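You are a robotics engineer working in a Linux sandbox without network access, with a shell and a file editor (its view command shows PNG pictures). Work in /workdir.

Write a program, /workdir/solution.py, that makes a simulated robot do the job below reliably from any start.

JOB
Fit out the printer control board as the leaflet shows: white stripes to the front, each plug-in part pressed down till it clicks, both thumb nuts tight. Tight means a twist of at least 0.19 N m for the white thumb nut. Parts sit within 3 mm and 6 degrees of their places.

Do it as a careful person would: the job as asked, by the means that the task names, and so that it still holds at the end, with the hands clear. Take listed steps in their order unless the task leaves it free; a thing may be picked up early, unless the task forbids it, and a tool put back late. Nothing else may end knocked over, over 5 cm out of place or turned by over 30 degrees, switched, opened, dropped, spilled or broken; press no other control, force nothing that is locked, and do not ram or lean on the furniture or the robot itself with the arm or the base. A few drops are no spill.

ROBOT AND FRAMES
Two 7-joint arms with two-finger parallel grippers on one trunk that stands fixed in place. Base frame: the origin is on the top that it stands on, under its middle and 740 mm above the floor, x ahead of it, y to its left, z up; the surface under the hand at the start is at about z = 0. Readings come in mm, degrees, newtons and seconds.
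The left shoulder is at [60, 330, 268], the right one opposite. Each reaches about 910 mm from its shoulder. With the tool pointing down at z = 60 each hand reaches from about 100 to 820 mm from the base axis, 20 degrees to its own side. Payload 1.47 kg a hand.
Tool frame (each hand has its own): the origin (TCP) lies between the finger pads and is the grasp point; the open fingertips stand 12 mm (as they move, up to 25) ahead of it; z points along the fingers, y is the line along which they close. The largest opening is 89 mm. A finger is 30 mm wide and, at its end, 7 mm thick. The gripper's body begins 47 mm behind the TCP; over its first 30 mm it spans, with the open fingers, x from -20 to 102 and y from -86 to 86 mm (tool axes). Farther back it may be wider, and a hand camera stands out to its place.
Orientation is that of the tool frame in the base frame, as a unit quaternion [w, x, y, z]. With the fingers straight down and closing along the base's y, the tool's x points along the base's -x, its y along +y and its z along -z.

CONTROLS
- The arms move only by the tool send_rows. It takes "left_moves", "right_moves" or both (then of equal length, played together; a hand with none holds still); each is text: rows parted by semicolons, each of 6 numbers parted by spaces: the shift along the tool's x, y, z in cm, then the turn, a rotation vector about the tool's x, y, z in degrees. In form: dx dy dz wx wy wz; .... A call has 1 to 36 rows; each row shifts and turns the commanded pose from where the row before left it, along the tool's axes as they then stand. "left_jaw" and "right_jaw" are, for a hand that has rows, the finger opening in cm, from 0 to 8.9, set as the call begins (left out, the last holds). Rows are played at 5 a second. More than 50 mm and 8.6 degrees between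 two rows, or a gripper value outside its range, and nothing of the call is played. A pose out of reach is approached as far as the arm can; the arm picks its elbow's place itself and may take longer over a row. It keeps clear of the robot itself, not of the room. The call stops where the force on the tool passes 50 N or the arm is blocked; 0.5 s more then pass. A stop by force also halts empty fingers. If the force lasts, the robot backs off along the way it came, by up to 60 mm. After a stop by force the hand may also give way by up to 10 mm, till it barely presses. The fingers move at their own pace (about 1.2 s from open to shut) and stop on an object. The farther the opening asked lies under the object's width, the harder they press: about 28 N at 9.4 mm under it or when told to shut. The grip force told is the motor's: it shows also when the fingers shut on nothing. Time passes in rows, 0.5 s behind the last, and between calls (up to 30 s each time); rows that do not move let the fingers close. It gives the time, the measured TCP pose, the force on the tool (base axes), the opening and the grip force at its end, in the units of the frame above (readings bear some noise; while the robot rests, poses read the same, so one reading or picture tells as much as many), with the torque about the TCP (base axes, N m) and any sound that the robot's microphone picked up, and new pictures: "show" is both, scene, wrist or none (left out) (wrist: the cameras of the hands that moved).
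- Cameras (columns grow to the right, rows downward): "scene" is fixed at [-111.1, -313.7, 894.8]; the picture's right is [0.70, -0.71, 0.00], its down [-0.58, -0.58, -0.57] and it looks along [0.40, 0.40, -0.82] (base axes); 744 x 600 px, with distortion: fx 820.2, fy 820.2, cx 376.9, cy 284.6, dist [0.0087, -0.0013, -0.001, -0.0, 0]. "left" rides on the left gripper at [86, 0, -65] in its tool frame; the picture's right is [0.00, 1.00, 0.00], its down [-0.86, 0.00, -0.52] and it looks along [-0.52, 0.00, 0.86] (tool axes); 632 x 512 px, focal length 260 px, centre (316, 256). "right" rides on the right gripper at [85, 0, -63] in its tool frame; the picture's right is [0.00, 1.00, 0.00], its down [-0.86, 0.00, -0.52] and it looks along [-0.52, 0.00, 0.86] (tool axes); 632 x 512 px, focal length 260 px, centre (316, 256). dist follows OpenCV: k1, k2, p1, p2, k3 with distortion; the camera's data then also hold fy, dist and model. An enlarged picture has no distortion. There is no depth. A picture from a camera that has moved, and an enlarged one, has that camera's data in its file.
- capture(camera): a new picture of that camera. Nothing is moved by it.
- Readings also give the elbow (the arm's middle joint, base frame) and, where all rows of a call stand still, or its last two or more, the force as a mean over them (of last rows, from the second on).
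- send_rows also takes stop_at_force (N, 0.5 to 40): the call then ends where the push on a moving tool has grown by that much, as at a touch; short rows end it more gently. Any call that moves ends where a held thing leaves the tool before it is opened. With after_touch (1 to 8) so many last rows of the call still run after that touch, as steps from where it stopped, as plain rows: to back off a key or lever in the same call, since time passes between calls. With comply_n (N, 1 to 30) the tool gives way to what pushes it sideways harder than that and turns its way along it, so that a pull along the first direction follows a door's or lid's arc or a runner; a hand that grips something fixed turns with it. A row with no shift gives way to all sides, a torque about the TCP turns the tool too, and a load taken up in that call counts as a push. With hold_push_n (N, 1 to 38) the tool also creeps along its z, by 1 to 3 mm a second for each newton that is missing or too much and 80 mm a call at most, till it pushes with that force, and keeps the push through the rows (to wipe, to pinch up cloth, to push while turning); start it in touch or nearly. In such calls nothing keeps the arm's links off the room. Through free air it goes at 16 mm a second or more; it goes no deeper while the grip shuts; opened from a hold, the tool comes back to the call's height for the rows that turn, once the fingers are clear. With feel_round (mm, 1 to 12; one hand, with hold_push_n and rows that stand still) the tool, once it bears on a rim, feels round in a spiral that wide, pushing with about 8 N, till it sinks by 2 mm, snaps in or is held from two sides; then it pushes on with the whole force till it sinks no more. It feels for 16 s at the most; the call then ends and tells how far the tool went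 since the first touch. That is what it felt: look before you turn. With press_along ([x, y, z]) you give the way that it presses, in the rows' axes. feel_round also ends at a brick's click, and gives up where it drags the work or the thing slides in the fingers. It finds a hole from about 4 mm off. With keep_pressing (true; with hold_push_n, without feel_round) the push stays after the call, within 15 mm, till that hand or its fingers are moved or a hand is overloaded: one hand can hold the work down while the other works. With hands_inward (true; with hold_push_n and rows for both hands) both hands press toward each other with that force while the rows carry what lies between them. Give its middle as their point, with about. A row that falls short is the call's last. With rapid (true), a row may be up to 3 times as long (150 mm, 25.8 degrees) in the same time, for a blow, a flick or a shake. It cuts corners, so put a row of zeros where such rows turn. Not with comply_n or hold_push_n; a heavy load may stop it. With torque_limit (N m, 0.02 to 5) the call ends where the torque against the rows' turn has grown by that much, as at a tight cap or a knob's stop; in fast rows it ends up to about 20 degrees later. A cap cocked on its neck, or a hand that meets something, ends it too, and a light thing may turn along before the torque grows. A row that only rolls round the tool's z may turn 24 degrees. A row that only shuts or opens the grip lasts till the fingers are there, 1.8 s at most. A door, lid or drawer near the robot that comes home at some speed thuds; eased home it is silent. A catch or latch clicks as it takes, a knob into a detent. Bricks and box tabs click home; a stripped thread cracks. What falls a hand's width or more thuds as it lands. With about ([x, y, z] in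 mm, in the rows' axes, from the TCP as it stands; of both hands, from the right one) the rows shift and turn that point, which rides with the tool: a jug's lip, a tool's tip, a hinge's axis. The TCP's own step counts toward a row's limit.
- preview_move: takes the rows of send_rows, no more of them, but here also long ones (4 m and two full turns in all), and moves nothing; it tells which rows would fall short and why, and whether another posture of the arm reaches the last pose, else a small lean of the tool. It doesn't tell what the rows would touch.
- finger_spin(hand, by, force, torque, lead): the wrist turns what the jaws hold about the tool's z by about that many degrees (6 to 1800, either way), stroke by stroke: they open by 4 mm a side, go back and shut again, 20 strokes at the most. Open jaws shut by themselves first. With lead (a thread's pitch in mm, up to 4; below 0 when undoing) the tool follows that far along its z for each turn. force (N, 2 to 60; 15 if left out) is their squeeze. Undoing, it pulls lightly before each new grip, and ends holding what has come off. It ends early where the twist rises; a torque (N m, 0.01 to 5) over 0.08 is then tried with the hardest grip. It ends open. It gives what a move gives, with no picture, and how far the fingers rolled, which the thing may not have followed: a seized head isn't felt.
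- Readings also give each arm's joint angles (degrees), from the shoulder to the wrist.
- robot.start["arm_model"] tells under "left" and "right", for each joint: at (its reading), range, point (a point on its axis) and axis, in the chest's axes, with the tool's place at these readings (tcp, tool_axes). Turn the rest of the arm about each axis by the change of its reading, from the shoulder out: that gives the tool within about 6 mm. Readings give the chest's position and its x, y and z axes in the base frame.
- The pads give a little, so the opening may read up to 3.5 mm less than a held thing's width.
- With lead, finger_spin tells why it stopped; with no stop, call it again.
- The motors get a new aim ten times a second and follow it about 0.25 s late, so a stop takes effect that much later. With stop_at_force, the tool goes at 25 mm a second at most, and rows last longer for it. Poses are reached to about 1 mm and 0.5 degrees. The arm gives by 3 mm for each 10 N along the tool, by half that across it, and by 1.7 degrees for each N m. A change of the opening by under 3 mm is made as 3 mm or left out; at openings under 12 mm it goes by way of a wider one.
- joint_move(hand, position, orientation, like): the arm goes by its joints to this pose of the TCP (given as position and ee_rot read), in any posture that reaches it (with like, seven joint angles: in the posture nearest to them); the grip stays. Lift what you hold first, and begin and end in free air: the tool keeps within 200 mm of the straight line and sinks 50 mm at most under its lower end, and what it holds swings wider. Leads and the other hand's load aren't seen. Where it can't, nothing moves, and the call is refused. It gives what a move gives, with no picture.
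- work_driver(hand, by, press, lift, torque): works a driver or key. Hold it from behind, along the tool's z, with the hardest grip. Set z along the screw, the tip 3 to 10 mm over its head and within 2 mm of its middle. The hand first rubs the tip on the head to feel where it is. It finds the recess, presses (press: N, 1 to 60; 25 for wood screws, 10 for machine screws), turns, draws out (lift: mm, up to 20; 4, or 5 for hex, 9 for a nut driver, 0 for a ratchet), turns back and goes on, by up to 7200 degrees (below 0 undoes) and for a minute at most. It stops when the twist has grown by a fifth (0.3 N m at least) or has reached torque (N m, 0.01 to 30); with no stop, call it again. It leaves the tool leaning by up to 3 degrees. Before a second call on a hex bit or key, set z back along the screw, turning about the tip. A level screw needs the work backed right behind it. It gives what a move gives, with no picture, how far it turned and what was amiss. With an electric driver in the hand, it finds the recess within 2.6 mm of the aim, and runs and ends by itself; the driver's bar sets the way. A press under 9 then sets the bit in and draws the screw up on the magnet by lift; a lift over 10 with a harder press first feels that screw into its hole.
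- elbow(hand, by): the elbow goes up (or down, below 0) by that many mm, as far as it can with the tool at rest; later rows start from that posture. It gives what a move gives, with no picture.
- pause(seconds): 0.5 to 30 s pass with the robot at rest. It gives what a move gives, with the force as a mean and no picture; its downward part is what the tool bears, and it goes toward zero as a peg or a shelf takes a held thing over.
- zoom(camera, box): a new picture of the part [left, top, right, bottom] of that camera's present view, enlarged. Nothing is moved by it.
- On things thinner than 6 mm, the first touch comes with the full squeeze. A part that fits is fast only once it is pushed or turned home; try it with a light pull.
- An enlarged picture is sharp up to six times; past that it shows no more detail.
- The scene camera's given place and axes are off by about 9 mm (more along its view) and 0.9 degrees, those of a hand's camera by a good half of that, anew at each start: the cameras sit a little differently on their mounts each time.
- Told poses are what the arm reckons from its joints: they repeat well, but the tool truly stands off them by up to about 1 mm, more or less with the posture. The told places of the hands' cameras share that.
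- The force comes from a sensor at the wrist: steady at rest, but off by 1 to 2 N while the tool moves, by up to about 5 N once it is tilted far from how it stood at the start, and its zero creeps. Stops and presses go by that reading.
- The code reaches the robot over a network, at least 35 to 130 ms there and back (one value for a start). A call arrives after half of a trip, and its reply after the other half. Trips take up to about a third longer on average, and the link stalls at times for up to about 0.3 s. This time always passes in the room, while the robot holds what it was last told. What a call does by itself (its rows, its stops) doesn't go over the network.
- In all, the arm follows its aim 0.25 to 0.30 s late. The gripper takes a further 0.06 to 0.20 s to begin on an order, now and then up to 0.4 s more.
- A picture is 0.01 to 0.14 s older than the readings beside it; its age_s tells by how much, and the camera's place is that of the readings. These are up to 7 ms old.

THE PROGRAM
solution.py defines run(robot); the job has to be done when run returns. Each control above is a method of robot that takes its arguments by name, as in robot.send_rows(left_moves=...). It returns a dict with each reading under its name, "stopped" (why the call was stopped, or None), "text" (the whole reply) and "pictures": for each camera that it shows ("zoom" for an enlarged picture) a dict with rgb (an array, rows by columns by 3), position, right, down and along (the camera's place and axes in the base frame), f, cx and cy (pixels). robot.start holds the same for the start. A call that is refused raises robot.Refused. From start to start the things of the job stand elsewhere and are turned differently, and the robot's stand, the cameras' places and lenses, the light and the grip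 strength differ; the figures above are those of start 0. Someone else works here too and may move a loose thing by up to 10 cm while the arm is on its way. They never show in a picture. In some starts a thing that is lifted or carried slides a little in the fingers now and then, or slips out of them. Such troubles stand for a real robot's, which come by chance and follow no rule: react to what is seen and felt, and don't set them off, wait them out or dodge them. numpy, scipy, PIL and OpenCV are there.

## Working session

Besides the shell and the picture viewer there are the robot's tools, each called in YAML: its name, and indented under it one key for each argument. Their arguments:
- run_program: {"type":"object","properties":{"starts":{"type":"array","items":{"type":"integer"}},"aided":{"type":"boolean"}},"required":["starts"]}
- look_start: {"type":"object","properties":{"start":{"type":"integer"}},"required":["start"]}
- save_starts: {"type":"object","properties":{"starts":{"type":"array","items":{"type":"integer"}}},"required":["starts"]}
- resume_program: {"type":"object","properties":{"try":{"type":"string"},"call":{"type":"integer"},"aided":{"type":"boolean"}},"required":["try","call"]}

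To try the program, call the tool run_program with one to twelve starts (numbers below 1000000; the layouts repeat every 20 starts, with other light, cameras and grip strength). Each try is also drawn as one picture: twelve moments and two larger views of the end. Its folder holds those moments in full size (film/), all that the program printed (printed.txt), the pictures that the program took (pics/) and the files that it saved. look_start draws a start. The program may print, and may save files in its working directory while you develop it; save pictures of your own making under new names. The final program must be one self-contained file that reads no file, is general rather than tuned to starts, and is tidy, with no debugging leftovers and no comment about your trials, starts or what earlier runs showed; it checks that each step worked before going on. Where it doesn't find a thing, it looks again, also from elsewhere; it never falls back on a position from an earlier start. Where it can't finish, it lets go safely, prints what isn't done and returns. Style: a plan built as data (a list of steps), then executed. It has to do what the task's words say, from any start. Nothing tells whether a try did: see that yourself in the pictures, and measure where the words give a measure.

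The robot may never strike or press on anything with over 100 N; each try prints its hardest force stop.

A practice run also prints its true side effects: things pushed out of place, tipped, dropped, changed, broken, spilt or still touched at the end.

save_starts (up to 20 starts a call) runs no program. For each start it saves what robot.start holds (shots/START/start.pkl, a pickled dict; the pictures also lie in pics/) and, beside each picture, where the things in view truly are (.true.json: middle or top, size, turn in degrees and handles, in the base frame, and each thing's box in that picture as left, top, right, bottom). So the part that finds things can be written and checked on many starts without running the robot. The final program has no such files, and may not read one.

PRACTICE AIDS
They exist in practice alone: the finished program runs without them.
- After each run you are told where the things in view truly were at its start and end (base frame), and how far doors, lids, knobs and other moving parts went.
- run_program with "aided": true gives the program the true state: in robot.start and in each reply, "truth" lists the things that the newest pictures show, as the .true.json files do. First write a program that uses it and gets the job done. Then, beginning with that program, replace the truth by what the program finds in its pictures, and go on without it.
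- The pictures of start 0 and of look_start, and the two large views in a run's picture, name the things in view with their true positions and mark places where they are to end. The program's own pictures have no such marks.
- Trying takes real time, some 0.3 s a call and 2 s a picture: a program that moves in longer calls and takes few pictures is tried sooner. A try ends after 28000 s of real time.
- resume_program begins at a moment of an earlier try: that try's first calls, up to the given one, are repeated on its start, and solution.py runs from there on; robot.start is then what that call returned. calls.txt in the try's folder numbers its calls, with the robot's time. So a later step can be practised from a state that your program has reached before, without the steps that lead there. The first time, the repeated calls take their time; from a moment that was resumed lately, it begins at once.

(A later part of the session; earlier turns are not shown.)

```bash
cd /workdir; cat dev/src/60_lookout.py
```

```text
# ---------------------------------------------------------------- looking round

STATIONS = ((480, 100), (150, 120), (240, 340), (490, 350), (660, 130))
Overview = namedtuple("Overview", "arm view hidden table light")


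def cube_round(point, half_side):
    return np.array(list(itertools.product((-1, 1), repeat=3))) * half_side + point


def mount_from_fingers(arm, view):
    """The camera's mount, from where the open fingers show in its picture."""
    sight = Sight(view, fingers_shape(arm.opening), lambda values: inverse(arm.mount @ twist(values)))
    fit = fit_edges([sight], (8, 8, 8, 0.1, 0.1, 0.3), (15, 12, 8, 5, 3, 2, 1, 0.7))
    return arm.mount @ twist(fit.values * (fit.support() > 0.4))


class Lookout:
    """Keeps the room's list of things true to what the hands' cameras see."""

    def __init__(self, rig):
        self.rig, self.room = rig, rig.room
        self.board = None
        self.room.open_up(lambda points: gap_between(as_balls(points)[:, None], rig.stand[rig.stand[:, 2] < 330]) < 44)

    def others(self, arm, view, point, without=()):
        """The known shapes that may hide a point or show behind it, each with its placing in the view."""
        near = [(thing.kind.shape, thing.pose) for thing in self.room.things
                if thing not in without and thing.distance(point[None])[0] < 50]
        near += [(fingers_shape(hand.opening), hand.pose) for hand in self.rig.arms
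                 if hand is arm or np.linalg.norm(hand.pose[:3, 3] - point) < 100]
        return [(shape, inverse(view.pose) @ pose) for shape, pose in near]

    def ground(self, point):
        """The level of the table or the board under a point."""
        place = np.abs(carry(inverse(self.board.pose), point)[:2]) if self.board else np.inf
        return max([z + self.board.pose[2, 3] for *half_sides, z in BOARD_LEVELS if np.less(place, half_sides).all()], default=0)

    def overview(self, arm):
        """A whole picture and what its pixels show. It also sets the camera's colour balance."""
        view = self.rig.look(arm)
        other = self.rig.other(arm)
        links = np.r_[arm.column, other.column, arm.balls(arm.joints[None])[0][0]] - (0, 0, 0, MARGIN)
        links = np.r_[MAST, links, other.body()[len(other.column):]]
        behind = [thing for thing in self.room.things
                  if thing.fixed or gap_between(as_balls(np.linspace(view.pose[:3, 3], thing.middle, 20)), links) < 0]
        hidden = ball_silhouettes(view, links) & ~self.room.silhouettes(view, behind)
        hidden |= grown(silhouette(view, fingers_shape(arm.opening).solids, arm.pose), 5)
        hidden[int(view.project(carry(arm.pose, (22, 0, -32)))[1]):] = True
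        table = self.room.bare_table(view, hidden)
        if table.mean() > 0.05:
            arm.gains = PAINTS["table"] / np.median(view.rgb[table], axis=0)
            view = View(view.picture, arm.pose, arm.mount, arm.gains)
        return Overview(arm, view, hidden, table, table_light(view, table))

    def study(self, overview, kinds, point, known=None):
        """The thing of one of these kinds at a point, from an enlarged picture and those of a known thing; or None."""
        column, row = np.clip(overview.view.project(point), 0, overview.view.size - 1).astype(int)
        half_side = max(kind.shape.radius for kind in kinds) * 0.7 + 10
        view = self.rig.zoom(overview.arm, cube_round(point, half_side), overview.light[row, column])
        if view is None:
            return None
        shots = [Shot(view, self.others(overview.arm, view, point, without=[known]))]
        thing = recognise(shots + list(known.shots[:2] if known else ()), kinds, point, self.ground, known)
        if known and known.shots and not (thing and thing.quality > SURE):
            fresh = recognise(shots, kinds, point, self.ground, known)
            thing = max(thing, fresh, key=lambda found: found.quality if found else 0)
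        return thing if thing and thing.quality > LIKELY else None

    def review(self, overview, is_wanted):
        """Forgets the things that are gone from their places, and studies anew those that are wanted or unsure."""
        view, seen = overview.view, []
        for thing in [thing for thing in self.room.things if not thing.fixed]:
            outline = silhouette(view, thing.kind.shape.solids, thing.pose)
            if thing not in self.room.things or outline.sum() < 20 or not view.shows(view.project(thing.middle), 10) or overview.hidden[outline].mean() > 0.3:
                continue
            if overview.table[outline].mean() > 0.5:
                self.room.forget(thing)
            elif is_wanted(thing):
                again = self.study(overview, lookalikes(thing.kind), thing.middle, thing)
                if again:
                    vars(thing).update(vars(again))
                    self.room.note(thing)
                    seen.append(thing)
                elif thing.is_raised():
                    self.room.forget(thing)
                elif len(thing.shots) < 2:
                    thing.quality *= 0.8
        return seen

    def discover(self, overview, within, sought):
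        """Studies the spots of colour that no known thing explains; on the board, only those like the kind sought."""
        view, tried = overview.view, []
        masks, board = paint_masks(view, overview.light), silhouette(view, BOARD.shape.solids, self.board.pose)
        for name in masks:
            alike = [solid for solid in BOARD.shape.solids if solid.paint == PAINT[{"red": "pcb"}.get(name, name)]]
            masks[name] &= ~grown(silhouette(view, alike, self.board.pose) if sought and sought.colours.startswith(name) else board, 3)
        while True:
            new = ~grown(self.room.silhouettes(view, [self.board]) | overview.hidden, 3)
            spots = spots_in(view, {name: mask & new for name, mask in masks.items()}, overview.table | board)
            spot = next((spot for spot in spots if kinds_like(spot) and within(spot.point)
                         and all(np.linalg.norm(spot.point - point) > 12 for point in tried)), None)
            if spot is None:
                return
            tried.append(spot.point)
            thing = self.study(overview, kinds_like(spot), spot.point)
            if thing:
                self.room.note(thing)

    def clear_up(self, overview):
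        """Frees the space in front of the table and of known things that show their colours, and close round these."""
        room, (_, view, hidden, table, light) = self.room, overview
        unconfirmed = [thing for thing in room.things if len(thing.shots) == 1 and not thing.fixed]
        for name, mask in paint_masks(view, light).items():
            table = table | mask & room.silhouettes(view, unconfirmed + [thing for thing in room.things if name not in thing.kind.colours])
        room.carve(view, table & ~hidden)
        room.carve(view, grown(room.silhouettes(view, unconfirmed), 7) & ~hidden,
                   lambda points: room.distance_to_things(points, unconfirmed) < 20)

    def scan(self, arm, centre, radius, is_wanted=Thing.is_doubtful, sought=None):
        """Takes in what the camera sees within a radius of the centre. Returns the known things that it saw anew."""
        def within(point):
            return np.linalg.norm((point - centre)[:2]) < radius

        overview = self.overview(arm)
        seen = self.review(overview, lambda thing: within(thing.middle) and is_wanted(thing))
        self.discover(overview, within, sought)
        self.clear_up(overview)
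        return [thing for thing in seen if thing in self.room.things]

    def tour(self, offset=(0, 0)):
        """Takes each camera over its half of the table, and yields its arm at each station."""
        for arm in self.rig.arms:
            self.rig.step_aside(self.rig.other(arm))
            for x, y in np.add(STATIONS, offset):
                station = np.array([min(x, self.room.far_edge() - 80), y * arm.side, 470])
                if self.rig.go_to_any(arm, viewpoints(arm, station, 0)):
                    yield arm

    def find_board(self):
        for arm in itertools.chain(self.rig.arms, self.tour(), self.tour((-40, -60))):
            _, view, hidden, table, light = overview = self.overview(arm)
            self.room.carve(view, table)
            for spot in spots_in(view, {"red": grown(paint_masks(view, light)["red"] & ~hidden, 3)}, table):
                board = 130 < spot.length < 210 and self.study(overview, [BOARD], spot.point)
                if board:
                    return Thing(BOARD, shift(*board.pose[:2, 3], 0) @ turn(Z, heading(board.pose[:3, 0])), fixed=True)
        raise Trouble("the board is nowhere to be seen")

    def calibrate(self):
        """Finds the board, and how the cameras truly sit, from pictures of the board and of the fingers."""
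        rig, arms = self.rig, self.rig.arms
        for arm in arms:
            rig.glide(arm, shift(0, 0, max(400 - arm.pose[2, 3], 0)) @ arm.pose, pace=45, opening=WIDEST)
            arm.mount = mount_from_fingers(arm, rig.look(arm))
        self.board = board = self.find_board()
        self.room.things = [board]
        sights, sigmas = [], [3, 3, 3, 0.6, 0.6, 0.6] * 2 + [10, 10, 1, 0.1, 0.1, 3] + [0.15, 0.15, 0.3, 2, 2, 2] * 2

        def add_sights(arm, first):
            own = 6 * arms.index(arm)
            view = rig.zoom(arm, carry(board.pose, BOARD.shape.corners[:8]))
            overview = self.overview(arm)
            self.room.carve(overview.view, overview.table)
            sights.append(Sight(overview.view, fingers_shape(arm.opening), lambda values: inverse(
                arm.mount @ twist(values[own:][:6])) @ about(Z * 5, twist(values[18 + own:][:6]))))
            sights.append(Sight(view, BOARD.shape, lambda values: inverse(
                shift(values[first:][:3]) @ view.pose @ twist(values[own:][:6])) @ board.pose @ twist(values[12:18])))
            sigmas.extend([0.3] * 3)

        for arm in arms:
            rig.step_aside(rig.other(arm))
            for bearing in (-85, 0, 85):
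                if rig.go_to_any(arm, viewpoints(arm, board.middle, 450, 20, (bearing - 20, bearing, bearing + 20))):
                    add_sights(arm, len(sigmas))
        fit = max((fit_edges(sights, sigmas, np.geomspace(reach, 0.7, 22)) for reach in (18, 11)), key=Fit.support)
        log("calib", fit.values[:30].reshape(-1, 6), fit.values[30:], fit.support())
        if fit.support() < 0.65:
            raise Trouble("the cameras could not be calibrated on the board")
        for index, arm in enumerate(arms):
            arm.mount = arm.mount @ twist(fit.values[6 * index:][:6])
        board.pose = board.pose @ twist(fit.values[12:18])

    def survey(self):
        for arm in self.tour():
            self.scan(arm, np.clip(carry(arm.pose, arm.mount[:3, 3]) - X * 30, -270, (400, 270, 0)), 230)

    def circle(self, point):
        """Takes a camera round a point, and yields its arm at each place from which it looks at the point."""
        rig = self.rig
        for slant, bearing in ((12, 0), (28, 180), (28, 90), (28, 270), (35, 0)):
            strokes = [[pose] for distance in (340, 420)
                       for pose in viewpoints(rig.arms[0], point, distance, slant, bearing + np.array((-30, 0, 30)))]
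            approach = rig.best_approach([arm for arm in rig.arms if not arm.load], strokes, np.repeat((0, 1.5), 3), WIDEST)
            if approach:
                rig.get_to(approach, WIDEST)
                yield approach.arm

    def loose(self, kind):
        """The loose things of a kind: first any that lies on the board, then the surest."""
        things = [thing for thing in self.room.things if thing.kind is kind and not thing.fixed and thing.quality > LIKELY]
        return sorted(things, key=lambda thing: -thing.quality - self.ground(thing.middle))

    def find(self, kind, count):
        """The loose things of a kind. While fewer than count are known, it searches, first where one was last seen."""
        places = [self.room.last_seen[kind]] if kind in self.room.last_seen else []
        similar = [thing for thing in self.room.things if thing.kind in lookalikes(kind) and not thing.fixed]
        places += [thing.middle for thing in similar if thing.is_doubtful()] + [self.board.middle]
        looks = itertools.chain(*map(self.circle, places), self.tour((-40, -60)), self.tour((50, 110)))
        while len(self.loose(kind)) < count and (arm := next(looks, None)):
            self.scan(arm, arm.gaze(), 260, lambda thing: thing.kind in lookalikes(kind), kind)
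        if not self.loose(kind):
            raise Trouble(f"no {kind.name} is to be found")
        return self.loose(kind)

    def shows_in_place(self, arm, thing, tolerance=2.5):
        """Whether the thing shows where it should be, and no better when turned round."""
        view = self.rig.zoom(arm, cube_round(thing.middle, thing.kind.shape.radius * 0.7 + 10))
        if view is None:
            return False
        shots = [Shot(view, self.others(arm, view, thing.middle, [thing]))]

        def turned(angle):
            return refine(shots, Thing(thing.kind, thing.pose @ turn(Z, angle)), (0.7, 0.7, 0.7, 2, 2, 2), (2, 1.2, 0.7, 0.5))

        found = max(map(turned, range(0, NUT.period, 5) if thing.kind is NUT else (0,)), key=lambda tried: tried.quality)
        twins = [turned(angle) for angle in thing.kind.twins]
        log(" in place", dump("sights", [(view, thing.kind.shape, inverse(view.pose) @ found.pose, shots[0].others)]),
            difference(thing.pose, found.pose), [(round(t.quality, 2), round(t.weight)) for t in (found, *twins)])
        return (found.quality > 0.3 and np.linalg.norm(found.middle - thing.middle) < tolerance
                and all(twin.merit() < 1.3 * found.merit() for twin in twins))

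    def watch(self, arm):
        """Brings the other hand's camera to where it sees the arm's load from another side. Returns that arm, or None."""
        helper, point = self.rig.other(arm), carry(arm.pose, arm.load.middle)
        bearings = heading(arm.pose[:3, 0]) + np.arange(-100, 101, 20)
        poses = [pose for distance in (250, 310, 380) for pose in viewpoints(helper, point, distance, 60, bearings)]
        lines = np.linspace(point, [carry(pose, helper.mount[:3, 3]) for pose in poses], 20, axis=1)[:, 3:]
        hidden = self.room.distance_to_unknown(lines.reshape(-1, 3)).reshape(len(poses), -1).min(1) < 5
        self.rig.set_jaws(helper, WIDEST)
        return helper if self.rig.go_to_any(helper, poses, np.repeat((0, 1, 2), len(bearings)) + 9 * hidden) else None

    def find_load(self, arm, helper=None, on_board=False):
        """Finds how the load lies between the flat pads, where it can slide and turn in their plane but hardly skew.

        Returns its pose as the helper reckons it, and the board's pose as the arm reckons it.
        """
        load, board = arm.load, self.board
        kind, centre, shots = load.kind, carry(arm.pose, load.middle), []
        axes = shift(load.middle) @ aligning(Z, (load.middle - arm.mount[:3, 3]) * (1, 0, 1))
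        spots = [(x, 0, 0) for x, _ in STUDS.values()] if kind is BRIDGE else [kind.shape.middle]
        for hand, spot in itertools.product([arm, helper] if helper else [arm], spots):
            point = carry(arm.pose @ load.pose, spot)
            view = self.rig.zoom(hand, cube_round(point - 8 * on_board * Z, min(kind.shape.radius * 0.7, 25) + 7 + 8 * on_board))
            if view:
                shots.append((hand, view, self.others(hand, view, point), self.others(hand, view, point, [board])))

        # The values: slide across and along the line of sight, turn, two skews, the cameras' errors, the board's twist.
        def slid(values, skewed=1):
            move = twist([values[0], 0, values[1], values[3] * skewed, values[2], values[4] * skewed])
            return arm.pose @ axes @ move @ inverse(axes)

        def board_pose(values):
            return about(centre, twist(values[9:])) @ board.pose

        def placing(hand, view, pose_for):
            return lambda values: (inverse(view.pose) @ shift(arm.pose[:3, 1] * values[5] if hand is arm else values[6:9])
                                   @ pose_for(values))

        def fitted(guess, depth_sigma):
            sights = [Sight(view, kind.shape, placing(hand, view, lambda values: slid(values) @ guess), others)
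                      for hand, view, others, _ in shots]
            if on_board:
                sights += [Sight(view, BOARD.shape, placing(hand, view, board_pose), others + [(kind.shape, sight.placing(np.zeros(15)))])
                           for (hand, view, _, others), sight in zip(shots, sights)]
            skew = 0.1 if on_board else 1.2
            fit = fit_edges(sights, (3, depth_sigma, 5, skew, skew, 0.4, *[0.7] * 6, 0.2, 0.2, 0.2), (3, 2, 1.2, 0.7, 0.5, 0.4))
            found = Thing(kind, inverse(arm.pose) @ slid(fit.values, 0) @ guess, fit.support(slice(len(shots))))
            found.weight = sum(colour_match(sight.view, sight.others, Thing(kind, sight.view.pose @ sight.placing(fit.values)))[0]
                               for sight in sights[:len(shots)]) + 1
            found.sights = [(s.view, s.shape, s.placing(fit.values), s.others) for s in sights]  # dev
            return found, fit.values

        tries = [fitted(load.pose @ turn(Z, angle), 3 if helper else 0.25) for angle in (0, *kind.twins * (not on_board))]
        if len(tries) > 1: log("  twins", [(round(t.quality, 2), round(t.weight)) for t, _ in tries])
        found, values = max(tries, key=lambda tried: tried[0].merit())
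        if found.quality < 0.65 or abs(values[0]) > 1 or abs(values[2]) > 3:
            log("  slid?", dump("sights", found.sights), values[:3], round(found.quality, 2), bool(helper))
            if on_board and not helper and self.watch(arm):
                return self.find_load(arm, self.rig.other(arm), on_board)
            others = [fitted(inverse(arm.pose) @ slid([*start, 0, 0]) @ found.pose, 3)
                      for start in itertools.product((0, -4, 4), (0, -4, 4), (0, -16, 16))]
            better = [tried for tried in others if tried[0].quality > found.quality + (0 if helper else 0.15)]
            found, values = max(better + [(found, values)], key=lambda tried: tried[0].merit() * tried[0].quality)
        log("  load", dump("sights", found.sights), difference(load.pose, found.pose), values[3:6],
            values[6:9] if helper else "", values[9:12] if on_board else "", round(found.quality, 2))
        if found.quality < 0.4:
            load.quality = 0
            raise Trouble(f"the {kind.name} lies askew in the fingers")
        arm.load = found
        return shift(values[6:9]) @ arm.pose @ found.pose, board_pose(values)
```

```bash
cd /workdir; cat dev/src/70_grips.py dev/src/75_hands.py
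```

```text
# ---------------------------------------------------------------- grips

Grip = namedtuple("Grip", "tool width contact")
PAD = np.float32([(-15, -30), (15, -30), (15, 0), (-15, 0)])


def grip_on(kind, along, camera_side, tip):
    """The tool's pose in the thing's frame, with the fingertips level with tip and centred on what lies between them."""
    axes, spans = tool_frame(along, camera_side, tip), []
    for solid in kind.shape.solids:
        corners = carry(inverse(axes), solid.corners)
        outline = cv2.convexHull(np.float32(corners[:, ::2]))
        if cv2.intersectConvexConvex(outline, PAD * np.float32((1.045, 1)) + np.float32((0, 0.7)))[0] > 0.2:
            spans.append((corners[:, 1].min(), corners[:, 1].max(), cv2.intersectConvexConvex(outline, PAD - np.float32((0, 1.2)))[0]))
    low, high, area = np.transpose(spans or [(0, 0, 0)])
    width = high.max() - low.min()
    contact = min(area[low < low.min() + 0.3].sum(), area[high > high.max() - 0.3].sum())
    return Grip(axes @ shift(0, (low.min() + high.max()) / 2, -tip_reach(width)), width, contact)


@functools.cache
def head_grips(kind):
    """Grips from above, closing front to back: those in which a part is fitted."""
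    return [grip_on(kind, -Z, carry(turn(Z, bearing), X), (x, 0, z))
            for x, z in kind.head for bearing in range(0, 360, min(kind.period, 180))]


@functools.cache
def foot_grips(kind):
    """Grips from the side or from below that leave the head free for the other hand."""
    grips = []
    for side, slope in itertools.product((X, -X, Y, -Y), range(0, 91 * bool(kind.waist), 15)):
        lean = turn(np.cross(Z, side), slope)
        along, camera_side = carry(lean, -side), carry(lean, -Z)
        reach = kind.shape.corners @ side
        for depth in [*(reach.min() + np.array([-3, 0.4, 1.2, 2.5, 4.5, 7, 10])), -FINGER_HALF_WIDTH]:
            grips.append(grip_on(kind, along, camera_side, side * depth + Z * kind.waist + camera_side * FINGER_HALF_WIDTH))
    return [grip for grip in grips if grip.contact > 10 and grip.width < WIDEST - 12]


def proper_grips(kind):
    return head_grips(kind) + foot_grips(kind)


def shifting_grips(thing, random):
    """A medley of grips, to take a thing to where it can be gripped better. The more askew, the less one counts on it."""
    kind, up, grips = thing.kind, thing.pose[2, :3], []
    axes = [axis for axis in (X, -X, Y, -Y, Z, -Z) if abs(axis @ up) < 0.7]
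    for askew in np.repeat((0, 1), 700):
        axis = axes[random.integers(len(axes))]
        yaw, tilt, lean, height = random.uniform(-1, 1, 4) * random.random(4) * (60, 25, 75, 9)
        closing = carry(turn(up, askew * yaw) @ turn(np.cross(up, axis), askew * tilt), axis)
        along = carry(turn(closing, lean), unit(closing * (closing @ up) - up))
        camera_side = np.cross(closing, along)
        tip = kind.shape.middle + unit(np.cross(closing, up)) * random.uniform(-1.15, 1.15) * kind.shape.radius
        lowest = tip @ up - FINGER_HALF_WIDTH * abs(camera_side @ up) - 18 * abs(closing @ up)
        grip = grip_on(kind, along, camera_side, tip + up * ((kind.shape.corners @ up).min() + 1.3 + abs(height) - lowest))
        if grip.contact > 4 and grip.width < WIDEST - 12:
            grips.append(grip._replace(contact=min(grip.contact, 100) / (1 + angle_between(axis, closing) / 5)))
    return grips


def grips_from_above(thing, grips):
    """Those of the grips in which the hand comes from about above, with its fingers clear of the table."""
    return [grip for grip in grips if angle_between((thing.pose @ grip.tool)[:3, 2], -Z) < 62
            and carry(thing.pose @ grip.tool, finger_balls(grip.width)[:, :3])[:, 2].min() > 1.2]


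def held(kind, grip, seen):
    """The thing in the tool's frame, once the pads have squared it up. Before that, it was seen at a pose there."""
    load = Thing(kind, inverse(grip.tool))
    load.pose = shift((carry(seen, kind.shape.middle) - load.middle) * (1, 0, 1)) @ load.pose
    return load


def finger_room(room, tool, width, gap, without):
    """How far the fingers stay from other things as they come in with a gap on each side, and close."""
    way_in = np.array([tool @ shift(0, 0, -back) for back in (0, 12, 25)])
    balls = np.r_[placed_balls(way_in, finger_balls(width + 2 * gap)), placed_balls(tool[None], finger_balls(width))]
    return room.finger_clearance(balls, without)


def free_head_grips(giver):
    """The grips in which the other hand could take the giver's load by its head."""
    kind, fingers, grips = giver.load.kind, fingers_shape(giver.opening), []
    for grip, raised in itertools.product(head_grips(kind), (0, 1.5)):
        tool = giver.load.pose @ grip.tool @ shift(0, 0, -raised)
        points = np.concatenate([carry(tool, finger_balls(grip.width + wider)[:, :3]) for wider in (0, 7, 14)])
        if angle_between(tool[:3, 2], Z) > 75 and tool[0, 2] > -0.3 and fingers.distance(points).min() > 1.8:
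            grips.append(grip._replace(tool=grip.tool @ shift(0, 0, -raised)))
    return [grip for grip in grips if apart(grip.tool, grips[0].tool)[0] < 0.5]


# ---------------------------------------------------------------- picking up, passing on and putting down

HOVER = 60
DRAG_FORCE = 8  # N
Pick = namedtuple("Pick", "approach grip gap")


class Hands:
    """Picks things up, passes them from hand to hand and puts them down."""

    def __init__(self, rig, lookout):
        self.rig, self.lookout, self.room = rig, lookout, rig.room
        self.misses = 0

    def plan_pick(self, thing, grips, arms, from_here=False):
        """The best of the grips for which there is room, or None. After misses it also tries others."""
        options, grips = [], grips_from_above(thing, grips)
        for rank, grip in enumerate(grips):
            tool = thing.pose @ grip.tool
            if from_here and apart(arms[0].pose, tool)[1] > 35:
                continue
            for gap in (6, 3):
                if finger_room(self.room, tool, grip.width, gap, [thing]) > (1 if from_here else 1.5):
                    cost = angle_between(tool[:3, 2], -Z) / 20 + 40 / grip.contact + 6 / gap + rank / len(grips) / 2
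                    options.append((cost + min(self.misses, 2) * self.rig.random.random(), tool, grip, gap))
                    break
        options.sort(key=lambda option: option[0])
        plan = None
        for first in range(0, len(options), 12):
            costs, tools, fitting, gaps = zip(*options[first:first + 12])
            if plan and (from_here or plan.approach.cost < costs[0] + 5):
                break
            strokes = [[tool @ shift(0, 0, -HOVER), tool] for tool in tools]
            opening = max(grip.width for grip in fitting) + (10 if from_here else 16)
            best = self.rig.best_approach(arms, strokes, costs, opening, 1 if from_here else 14)
            if best and not (plan and plan.approach.cost < best.cost):
                plan = Pick(best, fitting[best.choice], gaps[best.choice])
        return plan

    def pick(self, thing, grips):
        """Takes the thing in one of these grips. False if there is no room for any."""
        rig, kind, name = self.rig, thing.kind, thing.kind.name
        plan = self.plan_pick(thing, grips, rig.arms)
        if not plan:
            return False
        arm = plan.approach.arm
        rig.get_to(plan.approach, plan.grip.width + 2 * plan.gap)
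        arm.shunned.append(arm.joints)
        seen = self.lookout.scan(arm, thing.middle, 60, lambda other: other is thing or other.quality < SURE, kind)
        if thing not in seen:
            thing.quality, self.room.last_seen[kind] = 0, thing.middle
        plan = thing.quality and thing.kind is kind and self.plan_pick(thing, grips, [arm], from_here=True)
        if not plan:
            raise Trouble(f"the {name} does not lie where and as it did")
        (above, tool), grip = plan.approach.poses, plan.grip
        log("pick", arm.name, difference(np.eye(4), grip.tool), np.round(grip[1:], 1), plan.gap)
        rig.glide(arm, above, tool @ shift(0, 0, -22), opening=grip.width + 2 * plan.gap)
        stopped = rig.glide(arm, tool, pace=4, stop_at_force=7)["stopped"]
        if apart(arm.pose, tool)[0] > (1.3 if stopped else 2):
            raise Trouble(f"the fingers met something on their way to the {name}")
        arm.shunned.pop()
        rig.set_jaws(arm, 0)
        log(" closed", arm.opening, arm.force, difference(tool, arm.pose))
        if abs(arm.opening - grip.width) > 2:
            rig.set_jaws(arm, grip.width + 2 * plan.gap)
            raise Trouble(f"the fingers did not get a proper hold of the {name}")
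        self.room.things.remove(thing)
        arm.load = held(kind, grip, inverse(arm.pose) @ thing.pose)
        rig.glide(arm, above, pace=12)
        self.lookout.find_load(arm)
        return True

    def pick_up(self, kind, count):
        """Picks up a thing of this kind by its head or its foot. Where there is no room for that, it makes some."""
        things, grips = self.lookout.find(kind, count), proper_grips(kind)
        thing = things[0]
        if self.misses % 4 == 3:
            self.misses += 1
            if self.shift_away(thing):
                return
        if self.pick(thing, grips):
            return
        for arm in itertools.islice(self.lookout.circle(thing.middle), 5 if self.misses % 2 else 2):
            self.lookout.scan(arm, thing.middle, 80, lambda other: True, kind)
            if thing not in self.lookout.loose(kind) or self.pick(thing, grips):
                return
        if not (self.shift_away(thing) or any(self.pick(other, grips) for other in things[1:])
                or any(map(self.shift_away, self.room.neighbours(thing)))):
            if thing.is_doubtful() or self.misses % 4 == 2:
                self.lookout.find(kind, len(things) + 1)
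            raise Trouble(f"there is no room for the fingers at the {kind.name}")

    def shift_away(self, thing):
        """Drags the thing, takes it in any grip at all, or pushes it; after a miss, in another order. False if none will do."""
        ways = [lambda: not thing.is_raised() and self.slide(thing, drags=True),
                lambda: self.pick(thing, shifting_grips(thing, self.rig.random)),
                lambda: self.slide(thing, drags=False)]
        first = (self.misses + (thing.kind not in (BRIDGE, RED_FUSE, BLUE_FUSE))) % len(ways)
        return any(way() for way in ways[first:] + ways[:first])

    def handiness(self, hands):
        """How handy it is to have a hand (a set of balls) at each of some places: clear of all, and near the middle."""
        gaps = np.minimum(self.room.clearance(hands, floor=-100).min(-1), gap_between(hands, self.rig.stand) - 45)
        return np.minimum(gaps, 30) / 5 - np.linalg.norm(hands[..., :2].mean(-2) - (290, 0), axis=-1) / 100

    def free_shifts(self, thing):
        """The level shifts along which a thing can slide off the board or to more room for the hand, best first."""
        hull = thing.corners[ConvexHull(thing.corners[:, :2]).vertices]
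        rim = np.linspace(hull, np.roll(hull, 1, 0), int(thing.kind.shape.radius / 8) + 1).reshape(-1, 3)
        rim[:, 2] = thing.corners[:, 2].min() + 4.5
        ways = [(self.lookout.board.pose @ turn(Z, bearing))[:, 0] * (1, 1, 0, 0) for bearing in range(0, 360, 15)]
        shifts = np.array([np.outer(range(0, 190 if thing.is_raised() else 130, 6), way) for way in ways])

        def gaps(balls):
            return self.room.clearance(balls + shifts[:, :, None], [thing], floor=-100).min(2)

        gains, usable = np.full(shifts.shape[:2], -99.0), grips_from_above(thing, proper_grips(thing.kind))
        if thing.is_raised():
            gains = 3.0 * (np.apply_along_axis(self.lookout.ground, 2, thing.middle + 0.85 * shifts[..., :3]) == 0)
        for grip in [] if thing.is_raised() else usable[::len(usable) // 5 + 1]:
            fingers, hand = (placed_balls((thing.pose @ grip.tool)[None], balls(grip.width + 12))[0] for balls in (finger_balls, hand_balls))
            gains = np.maximum(gains, np.minimum(gaps(fingers[::2]), 8) / 2 + self.handiness(hand + shifts[:, :, None]))
        gains -= np.linalg.norm(shifts, axis=2) / 80 + gains[0, 0]
        way = gaps(as_balls(rim))
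        gains[np.minimum.accumulate(way, axis=1) < min(way[0, 0], 3) - (2.5 if thing.is_raised() else 0.5)] = 0
        return [shifts[index, gains[index].argmax(), :3] for index in np.argsort(-gains.max(1)) if gains[index].max() > 0.3]

    def sliding_tools(self, thing, way, drags):
        """Poses, with their costs, that set the shut fingertips on top of a thing or behind it."""
        heights, square = thing.corners[:, 2], heading(self.lookout.board.pose[:3, 0])
        spot = np.r_[thing.middle[:2], heights.max() + 1 if drags else heights.min() + 3.7]
        backs = np.outer(np.arange(0, thing.kind.shape.radius + 50, 2), -way)
        for lean, bearing, roll in itertools.product((0, 15, 30, 42), range(0, 360, 45), range(0, 360, 90)):
            tool = turn(Z, square + bearing) @ turn(Y, lean) @ turn(Z, roll) @ DOWN
            skin = carry(tool, finger_balls(0)[:, :3])
            tip = skin[skin[:, 2] < skin[:, 2].min() + 0.1].mean(0)
            for aside in (0,) if drags else (0, -5, 5):
                place = spot - tip + np.cross(Z, way) * aside
                if not drags:
                    place += next((back for back in backs if thing.distance(skin + place + back).min() > 4), backs[-1])
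                yield lean / 20 + abs(aside) / 10, shift(place) @ tool

    def plan_slide(self, thing, drags):
        """An approach in which the shut fingers slide the thing to a handier place, or None."""
        start, balls, margin = thing.pose, finger_balls(0), 1.5 if drags else 0.7

        def promise(by):
            thing.pose = shift(by) @ start
            plan = self.plan_pick(thing, proper_grips(thing.kind), self.rig.arms)
            thing.pose = start
            return bool(plan) + min(self.misses, 2) * self.rig.random.random()

        def is_free(tool, by):
            poses = (shift(step) @ tool for step in [*np.linspace(0 * by, by, int(np.linalg.norm(by) // 10) + 2), Z * 12])
            return all(self.room.finger_clearance(placed_balls(pose[None], balls), [thing]) > margin for pose in poses)

        shifts = self.free_shifts(thing)
        for by in shifts if thing.is_raised() else sorted(shifts[:5], key=promise, reverse=True):
            options = [(cost, [shift(0, 0, 12) @ tool @ shift(0, 0, -HOVER), tool, shift(by) @ tool])
                       for cost, tool in self.sliding_tools(thing, unit(by), drags) if is_free(tool, by)]
            approach = options and self.rig.best_approach(
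                self.rig.arms, [stroke for _, stroke in options], [cost for cost, _ in options], 0, 6)
            if approach:
                return approach
        return None

    def slide(self, thing, drags):
        """Drags the thing by its top, or pushes it from behind. False if there is no room for that."""
        rig, approach, start = self.rig, self.plan_slide(thing, drags), thing.middle
        if not approach:
            return False
        arm, (_, tool, end) = approach.arm, approach.poses
        log("slide", arm.name, thing.middle, (end - tool)[:3, 3], tool[:3, 2], tool[:3, 0], drags)
        rig.get_to(approach, 0)
        rig.glide(arm, shift(0, 0, 12) @ tool, pace=12, stop_at_force=6)
        free, legs = arm.force, int(apart(tool, end)[0] // 20) + 1
        rig.glide(arm, shift(0, 0, -4 * drags) @ tool, pace=2, stop_at_force=4)
        for leg in [0 * Z] * 2 * drags + [(end - tool)[:3, 3] / legs] * legs:
            log(" on it", arm.pose[:3, 3] - tool[:3, 3], arm.force - free)
            sink = drags * (DRAG_FORCE - (arm.force - free)[2]) / 3.5
            astray = abs(arm.pose[2, 3] - tool[2, 3]) > (3.5 if drags else 1.5)
            if astray or rig.glide(arm, shift(leg - Z * sink) @ arm.aim, pace=4, stop_at_force=15 if drags else 8)["stopped"]:
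                break
        thing.pose, thing.shots = shift((arm.pose - tool)[:3, 3] * (1, 1, 0)) @ thing.pose, ()
        rig.glide(arm, shift(0, 0, 14) @ arm.aim, shift(0, 0, 14) @ arm.aim @ shift(0, 0, -HOVER), pace=12)
        if not drags:
            self.room.forget(thing)
        for arm in itertools.islice(self.lookout.circle(thing.middle), 1):
            self.lookout.scan(arm, thing.middle, 150, lambda other: other is thing, thing.kind)
        if any(np.linalg.norm(other.middle - start) < 5 for other in self.lookout.loose(thing.kind)):
            raise Trouble(f"the {thing.kind.name} did not slide")
        return True

    def free_places(self, radius):
        """Places (cost, x, y) in front of the robot where a thing of this radius would lie well clear of all else."""
        places = np.array([(x, y, 12, 0) for x in range(170, 461, 25) for y in range(-300, 301, 25)], float)
        free = self.room.clearance(places, floor=-100) - radius
        costs = -self.handiness(places[:, None] + (0, 0, 80, 70)) - np.minimum(free, 45) / 8
        return sorted((cost, x, y) for cost, (x, y), gap in zip(costs, places[:, :2], free) if gap > 12)

    def put_down(self, arm):
        """Lays the load on a free spot, turned so that it can be picked up well."""
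        rig, load = self.rig, arm.load
        kind, back = load.kind, -load.pose[2, :3]
        up = max(rest_ups(kind), key=lambda up: up @ back)
        lying = aligning(up if angle_between(up, back) < 40 else back, Z) @ shift(-kind.shape.middle)
        hand = carry(lying @ inverse(load.pose), finger_balls(arm.opening)[:, :3])
        lying = shift(0, 0, 0.3 - min(carry(lying, kind.shape.corners)[:, 2].min(), hand[:, 2].min() - 1)) @ lying
        places = self.free_places(min(kind.shape.radius, 30))[:24:2]
        poses = [(cost, shift(x, y, 0) @ turn(Z, yaw) @ lying) for cost, x, y in places for yaw in range(0, 360, 45)]
        poses = [(cost, pose) for cost, pose in poses
                 if self.room.clearance(as_balls(carry(pose, kind.shape.corners)), floor=-100).min() > 12]
        strokes = [[shift(0, 0, HOVER) @ pose @ inverse(load.pose), pose @ inverse(load.pose)] for _, pose in poses]
        ranked = poses and rig.approaches(arm, strokes, [cost for cost, _ in poses], other_body=rig.other(arm).column, seeds=6)
        if not ranked:
            raise Trouble(f"there is no free spot for the {kind.name}")
        handy = (approach for approach in ranked[:10]
                 if self.plan_pick(Thing(kind, poses[approach.choice][1]), proper_grips(kind), rig.arms))
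        approach = next(handy, ranked[0])
        log("put down", arm.name, poses[approach.choice][1][:3, 3])
        rig.get_to(approach)
        rig.glide(arm, shift(0, 0, 18) @ approach.poses[1], pace=12)
        rig.glide(arm, shift(0, 0, -1.5) @ approach.poses[1], pace=2, stop_at_force=4)
        self.let_go(arm, Thing(kind, arm.pose @ load.pose, SURE - 0.1), 6)

    def let_go(self, arm, thing, gap):
        arm.load = None
        self.room.things.append(thing)
        self.rig.set_jaws(arm, arm.opening + 2 * gap)
        self.rig.glide(arm, arm.aim @ shift(0, 0, -HOVER), pace=12)

    def plan_meeting(self, giver, grips):
        """Approaches for both arms to where they meet, low over the table and leaning away from each other."""
        rig, taker = self.rig, self.rig.other(giver)
        hold = inverse(giver.load.pose)
        middle = giver.load.kind.shape.middle
        to_giver = -hold[:3, 2]
        toward = unit(Z - to_giver)
        up = unit(Z + to_giver) if to_giver[2] > -0.9 else hold[:3, 0]
        up = unit(up - toward * (up @ toward))
        axes = frame(np.array([np.cross(toward, up), toward, up]))
        options = rig.random.uniform((180, -140, 80, -50, -25, -20), (400, 140, 135, 50, 10, 20), (300, 6))
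        parts = [shift(x, y, z) @ turn(Z, 90 - 90 * taker.side + yaw) @ turn(X, tilt) @ turn(Y, roll) @ axes @ shift(-middle)
                 for x, y, z, yaw, tilt, roll in options]
        ground = options[:, :3] * (1, 1, 0) + Z * 5
        costs = (options[:, 2] / 45 - np.clip(self.lookout.board.distance(ground), 0, 70) / 20
                 - np.clip(self.room.distance_to_things(ground), 0, 40) / 40)
        offers = rig.approaches(giver, [[part @ hold, part @ hold @ shift(0, 0, -45)] for part in parts], costs,
                                other_body=taker.column, seeds=6)[:120]

        def reaches(offers, body, seeds):
            strokes = [[parts[offer.choice] @ grip.tool @ shift(0, 0, -back) for back in (45, 0)]
                       for offer in offers for grip in grips]
            costs = np.repeat([offer.cost for offer in offers], len(grips))
            return rig.approaches(taker, strokes, costs, grips[0].width + 14, body, seeds) if strokes else []

        for rough in reaches(offers, giver.column, 6)[:10]:
            offer = offers[rough.choice // len(grips)]
            body = np.concatenate([giver.column] + [balls[0] for balls in giver.balls(offer.posture[None])[:3]])
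            for reach in reaches([offer], body, 30):
                if reach.cost < rough.cost + 3:
                    return offer, reach
        raise Trouble("the hands find no place to meet")

    def pass_on(self, giver):
        """The other hand takes the load by its head."""
        rig, taker, kind = self.rig, self.rig.other(giver), giver.load.kind
        grips = free_head_grips(giver)
        offer, reach = self.plan_meeting(giver, grips)
        log("meet", round(offer.cost, 1), offer.poses[0][:3, 3], offer.poses[0][:3, 2], round(reach.cost, 1), reach.choice)
        rig.get_to(offer)
        rig.set_jaws(taker, grips[reach.choice].width + 14)
        rig.travel(reach)
        part = self.lookout.find_load(giver, taker)[0]
        grip = min(free_head_grips(giver), key=lambda grip: apart(reach.poses[1], part @ grip.tool)[1], default=None)
        if not grip or apart(reach.poses[1], part @ grip.tool)[1] > 25:
            raise Trouble(f"the {kind.name} lies otherwise in the fingers than it seemed")
        tool = part @ grip.tool
        rig.glide(taker, tool @ shift(0, 0, -20))
        rig.glide(taker, tool, pace=4, stop_at_force=5)
        if apart(taker.pose, tool)[0] > 2.5:
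            raise Trouble(f"the fingers met something on their way to the {kind.name}")
        rig.set_jaws(taker, 0)
        log(" closed", taker.opening, round(grip.width, 1), taker.force, giver.force, difference(tool, taker.pose))
        if abs(taker.opening - grip.width) > 2:
            rig.set_jaws(taker, grip.width + 14)
            raise Trouble(f"the fingers did not get a proper hold of the {kind.name}")
        taker.load, giver.load = held(kind, grip, inverse(taker.pose) @ part), None
        rig.set_jaws(giver, giver.opening + 14)
        rig.glide(giver, giver.aim @ shift(0, 0, -45), pace=12)
        self.lookout.find_load(taker, giver)
```

```bash
cd /workdir; cat dev/src/80_fitting.py dev/src/90_plan.py
```

```text
# ---------------------------------------------------------------- fitting

TIGHT = 0.19  # N m
HOME_FORCE = 12  # N, to push a part right down after its click
PATIENCE = 2000  # s for one step


class Fitter:
    """Fits one part at a time, and starts over from how things stand whenever something goes wrong."""

    def __init__(self, robot):
        self.rig = Rig(robot)
        self.room, self.lookout = self.rig.room, Lookout(self.rig)
        self.hands = Hands(self.rig, self.lookout)

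    def holder(self):
        return next((arm for arm in self.rig.arms if arm.load), None)

    def plan_seating(self, arm, seat):
        """An approach to a seat on the board, and the seat as the load is to be turned; None if the grip will not do."""
        kind, board, hold = arm.load.kind, self.lookout.board, inverse(arm.load.pose)
        seats = [seat @ turn(Z, angle) for angle in range(0, 360, kind.period)]
        if angle_between(hold[:3, 2], -Z) > (3 if kind is NUT else 20):
            return None
        seats = [seat for seat in seats if finger_room(self.room, board.pose @ seat @ hold, arm.opening, 2.5, []) > -0.5]
        strokes = [[board.pose @ seat @ shift(0, 0, height) @ hold for height in (kind.depth + 55, 0)] for seat in seats]
        ranked = seats and self.rig.approaches(arm, strokes, other_body=self.rig.other(arm).column)
        return (ranked[0], seats[ranked[0].choice]) if ranked else None

    def sight_board(self, arm, helper=None):
        """The board's pose as the arm reckons it, provided that its load has stayed put."""
        before = arm.load
        board = self.lookout.find_load(arm, helper, on_board=True)[1]
        if np.greater(apart(before.pose, arm.load.pose), (2, 4)).any():
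            raise Trouble(f"the {before.kind.name} has slid in the fingers")
        return board

    def fetch(self, kind, count, seat):
        """Brings a part of this kind to just over its seat. Returns the arm, and the seat as that arm reckons it."""
        for _ in range(8):
            arm = self.holder()
            usable = arm and arm.load.kind is kind and arm.load.quality > 0
            plan = usable and self.plan_seating(arm, seat)
            if plan:
                approach, seat = plan
                self.rig.get_to(approach)
                self.rig.glide(arm, shift(0, 0, kind.depth + 16) @ approach.poses[1], pace=12)
                self.rig.glide(arm, shift(0, 0, kind.depth + 6) @ approach.poses[1], pace=4, stop_at_force=5)
                return arm, self.sight_board(arm) @ seat
            if not arm:
                self.hands.pick_up(kind, count)
            elif usable and free_head_grips(arm):
                self.hands.pass_on(arm)
            else:
                self.hands.put_down(arm)
        raise Trouble(f"no good hold of a {kind.name} was to be had")

    def enter(self, arm, seat):
        """Lowers the load till it has entered its seat, and feels for the opening where it lands beside it."""
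        rig, kind = self.rig, arm.load.kind

        def at(height):
            return seat @ shift(0, 0, height) @ inverse(arm.load.pose)

        def off():
            return difference(seat, arm.pose @ arm.load.pose)

        for attempt in range(4):
            rig.glide(arm, at(kind.depth + 2.5), pace=3)
            log(" above", off())
            free = arm.force[2]
            rig.glide(arm, at(kind.depth - 3), pace=1.2)
            log(" in?", off(), arm.force)
            if arm.force[2] - free < 2.5:
                return
            if attempt:
                rig.play(arm, [arm.aim] * 2, hold_push_n=9, feel_round=2.5)
                log(" felt", off(), arm.force)
                if off()[2] < kind.depth - 2:
                    return
            rig.glide(arm, shift(0, 0, 8) @ arm.pose)
            self.sight_board(arm, self.lookout.watch(arm) if attempt else None)
        arm.load.quality = 0
        raise Trouble(f"the {kind.name} does not go in")

    def press(self, arm, limit, free):
        """Pushes down, giving way sideways, till the force (N) reaches the limit or a part has clicked home; then eases off."""
        rig, clicks, start = self.rig, self.rig.clicks, arm.pose
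        for _ in range(16):
            push = arm.force - free
            if push[2] > (HOME_FORCE if rig.clicks > clicks else limit) or np.linalg.norm((arm.pose - start)[:2, 3]) > 2.5:
                break
            rig.play(arm, [shift(*push[:2] * 0.15, -2) @ arm.aim])
        log(" pressed", arm.force)
        rig.glide(arm, shift((arm.force - free) * (0.15, 0.15, 0.3)) @ arm.aim)

    def press_top(self, arm, thing):
        """Presses on a part with the shut fingers."""
        rig, opening = self.rig, arm.opening
        top = carry(thing.pose, thing.kind.shape.middle * (1, 1, 0) + Z * thing.kind.shape.high[2])
        tool = frame(arm.aim[:3, :3], top) @ shift(0, 0, -tip_reach(0))
        rig.glide(arm, shift(0, 0, 25) @ tool, opening=0)
        rig.set_jaws(arm, 0)
        free = arm.force
        rig.glide(arm, tool, pace=3, stop_at_force=4)
        self.press(arm, 34, free)
        rig.glide(arm, shift(0, 0, HOVER) @ tool, pace=12)
        rig.set_jaws(arm, opening)

    def leave(self, arm, seat):
        """Lets go of the load at its seat, and returns it."""
        thing = Thing(arm.load.kind, seat)
        log(" left at", difference(seat, arm.pose @ arm.load.pose), arm.force)
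        self.hands.let_go(arm, thing, 4 if finger_room(self.room, arm.pose, arm.opening, 4, []) > 0.5 else 2)
        return thing

    def confirm(self, arm, thing):
        looks = itertools.chain([arm], itertools.islice(self.lookout.circle(thing.middle), 3))
        if not any(self.lookout.shows_in_place(arm, thing) for arm in looks):
            raise Trouble(f"the {thing.kind.name} does not show in its place")
        thing.fixed = True

    def plug(self, kind, count, place):
        arm, seat = self.fetch(kind, count, shift(*place, SOCKET_TOP - kind.depth))
        free, clicks = arm.force, self.rig.clicks
        self.enter(arm, seat)
        self.press(arm, HOME_FORCE if self.rig.clicks > clicks else 30, free)
        thing = self.leave(arm, seat)
        if self.rig.clicks == clicks and self.lookout.shows_in_place(arm, thing, 4):
            self.press_top(arm, thing)
        if self.rig.clicks == clicks:
            raise Trouble(f"the {kind.name} did not click")
        self.confirm(arm, thing)

    def lay(self, kind, count, place):
        arm, seat = self.fetch(kind, count, shift(*place, STUD_TOP - kind.depth))
        free = arm.force
        self.enter(arm, seat)
        self.rig.glide(arm, shift(0, 0, 5 - kind.depth) @ arm.aim, pace=2, stop_at_force=6)
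        self.press(arm, 4, free)
        self.confirm(arm, self.leave(arm, seat))

    def holds_twist(self, arm):
        """Rolls the shut fingers on by small steps. True once the wrist feels more than a tight nut needs."""
        rig, reading = self.rig, arm.name + "_ft_torque"
        free = rig.glide(arm, arm.aim @ turn(Z, -30 * np.sign(arm.joints[6])))[reading][2]
        rig.set_jaws(arm, 0)
        for _ in range(12):
            torque = rig.play(arm, [arm.aim @ turn(Z, 0.7)])[reading][2] - free
            log("  twist", torque, arm.opening, arm.force)
            if torque > 1.25 * TIGHT:
                return True
        return False

    def tighten(self, kind, count, place):
        rig, stud = self.rig, carry(self.lookout.board.pose, (*place, BRIDGE_TOP))
        nut = min((thing for thing in self.room.things if thing.kind is kind), key=lambda thing: np.linalg.norm(thing.middle - stud))
        centre, opening = np.r_[nut.pose[:2, 3], stud[2] + 7.5 + tip_reach(27)], 38
        strokes = [[shift(centre + Z * height) @ turn(Z, yaw) @ DOWN for height in (HOVER, 0)] for yaw in range(0, 360, 30)]
        approach = rig.best_approach(rig.arms, strokes, opening=opening)
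        if not approach:
            raise Trouble(f"the {kind.name} is out of reach")
        arm = approach.arm
        rig.get_to(approach, opening)
        rig.glide(arm, approach.poses[1], pace=6, stop_at_force=7)
        if apart(arm.pose, approach.poses[1])[0] > 2:
            raise Trouble(f"the fingers met something on their way to the {kind.name}")
        for _ in range(5):
            stopped = rig.call("finger_spin", hand=arm.name, by=900, lead=1, torque=1.4 * TIGHT)["stopped"]
            arm.aim = arm.pose
            log("  spin", arm.pose[:3, 3] - centre, arm.joints)
            rig.glide(arm, shift(centre) @ turn(Z, heading(-arm.pose[:3, 0])) @ DOWN, opening=opening)
            if stopped:
                break
        tight = self.holds_twist(arm)
        rig.set_jaws(arm, opening)
        rig.glide(arm, shift(0, 0, HOVER) @ arm.aim, pace=12)
        if not tight:
            raise Trouble(f"the {kind.name} does not get tight")
        nut.pose[2, 3] = stud[2]
        self.confirm(arm, nut)

    def recover(self):
        """After a mishap: notes what the hands have lost, and draws them clear."""
        self.hands.misses += 1
        for _ in range(3):
            try:
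                self.rig.call("pause", seconds=1)
                for arm in sorted(self.rig.arms, key=lambda arm: bool(arm.load)):
                    self.rig.back_off(arm)
                return
            except Trouble:
                continue

    def persist(self, action, *arguments, attempts=20):
        """Repeats an action till it works, or till the attempts or the patience have run out."""
        self.hands.misses, started = 0, self.rig.clock
        for arm in self.rig.arms:
            arm.shunned.clear()
        while True:
            try:
                return action(*arguments)
            except (Trouble, self.rig.robot.Refused):
                self.recover()
                attempts -= 1
                if not attempts or self.rig.clock > started + PATIENCE:
                    raise

    def withdraw(self):
        """Puts down what is held, and parks both arms."""
        while arm := self.holder():
            self.hands.put_down(arm)
        for arm in self.rig.arms:
            self.rig.step_aside(arm)


# ---------------------------------------------------------------- the plan

Step = namedtuple("Step", "action kind label place")
PLAN = [
    *(Step(Fitter.plug, GREEN_DRIVER, name, DRIVER_SOCKETS[name]) for name in ("X", "Y", "Z")),
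    *(Step(Fitter.plug, PURPLE_DRIVER, name, DRIVER_SOCKETS[name]) for name in ("E0", "E1")),
    Step(Fitter.plug, RED_FUSE, "10 A", FUSE_SOCKETS["10 A"]),
    Step(Fitter.plug, BLUE_FUSE, "15 A", FUSE_SOCKETS["15 A"]),
    Step(Fitter.plug, WIDE_BLOCK, "POWER", TERMINAL_SOCKETS["POWER"]),
    Step(Fitter.plug, NARROW_BLOCK, "BED", TERMINAL_SOCKETS["BED"]),
    Step(Fitter.plug, RADIO, "front right", RADIO_SOCKET),
    Step(Fitter.lay, BRIDGE, "both studs", np.mean(list(STUDS.values()), axis=0)),
    *(Step(action, NUT, name, place) for name, place in STUDS.items() for action in (Fitter.lay, Fitter.tighten)),
]


def run(robot):
    fitter, to_do = Fitter(robot), list(PLAN)
    try:
        fitter.persist(fitter.lookout.calibrate, attempts=4)
        fitter.persist(fitter.lookout.survey, attempts=3)
        while to_do:
            step = to_do[0]
            mark(fitter, len(PLAN) - len(to_do))  # dev
            count = sum(later[:2] == step[:2] for later in to_do)
            fitter.persist(step.action, fitter, step.kind, count, step.place)
            to_do.pop(0)
        mark(fitter, len(PLAN))  # dev
    except (Trouble, robot.Refused) as trouble:
        print(f"Stopped: {trouble}.")
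    try:
        fitter.persist(fitter.withdraw, attempts=3)
    except (Trouble, robot.Refused) as trouble:
        print(f"The arms are not parked: {trouble}.")
    undone = "; ".join(f"{step.action.__name__} {step.kind.name} ({step.label})" for step in to_do)
    print(f"Not done: {undone}." if to_do else "The board is fitted out.")
```

```bash
cd /workdir; for d in runs/051*; do echo $d; grep "left at" $d/log.txt | sed 's/.*left at \[//; s/\].*//' | awk '{printf "%.1f ", $3}'; echo; grep "pressed" $d/log.txt | sed 's/.*pressed \[//; s/\].*//' | awk '{printf "%.0f ", $3}'; echo; grep "twist" $d/log.txt | awk '{printf "%.2f ", $4}'; echo; done; ls start0/pics pics | head -20
```

```text
runs/051_start41
0.6 0.5 0.6 0.5 0.8 -0.3 -0.5 0.1 0.1 -0.2 -0.5 0.4 -0.4 
17 17 19 17 18 12 14 17 16 14 8 5 7 
0.00 0.22 0.22 0.23 0.22 0.27 0.00 0.14 0.19 0.20 0.30 
runs/051_start42
0.3 0.5 0.6 0.5 0.7 -0.2 -0.7 0.4 0.4 0.3 2.2 -0.3 -0.9 
20 18 18 18 20 15 15 17 15 13 4 5 8 
0.00 0.19 0.18 0.20 0.22 0.29 0.00 0.12 0.23 0.28 
runs/051_start43
0.7 0.1 1.0 0.1 0.1 -0.8 -0.6 0.6 0.7 -0.3 -0.2 -0.2 0.2 
13 18 21 19 20 14 15 16 16 14 7 7 4 
0.00 0.12 0.24 0.00 0.15 0.21 0.23 0.26 
runs/051_start44
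0.8 0.9 0.1 0.9 -0.0 -0.6 -0.2 -0.1 0.5 -0.4 -0.1 -0.2 -1.2 
18 19 15 19 16 13 13 15 16 15 7 5 5 
0.00 0.16 0.15 0.24 0.00 0.21 0.26 
runs/051_start45
0.7 0.6 0.8 0.4 -0.0 -0.9 -0.1 0.2 0.5 0.2 0.2 -0.3 -0.6 
17 18 18 20 22 13 13 14 15 15 4 8 8 
0.00 0.21 0.20 0.19 0.25 0.00 0.23 0.18 0.22 0.21 0.21 0.23 0.30 
runs/051_start46
0.3 0.4 0.5 0.2 0.4 -0.8 -0.5 -0.0 0.1 1.1 0.6 -0.4 0.4 
20 20 22 19 20 14 15 16 18 12 8 7 5 
0.00 0.19 0.18 0.25 0.00 0.20 0.23 0.22 0.28 
pics:

start0/pics:
000_left.json
000_left.png
000_right.json
000_right.png
000_scene.json
000_scene.png
```

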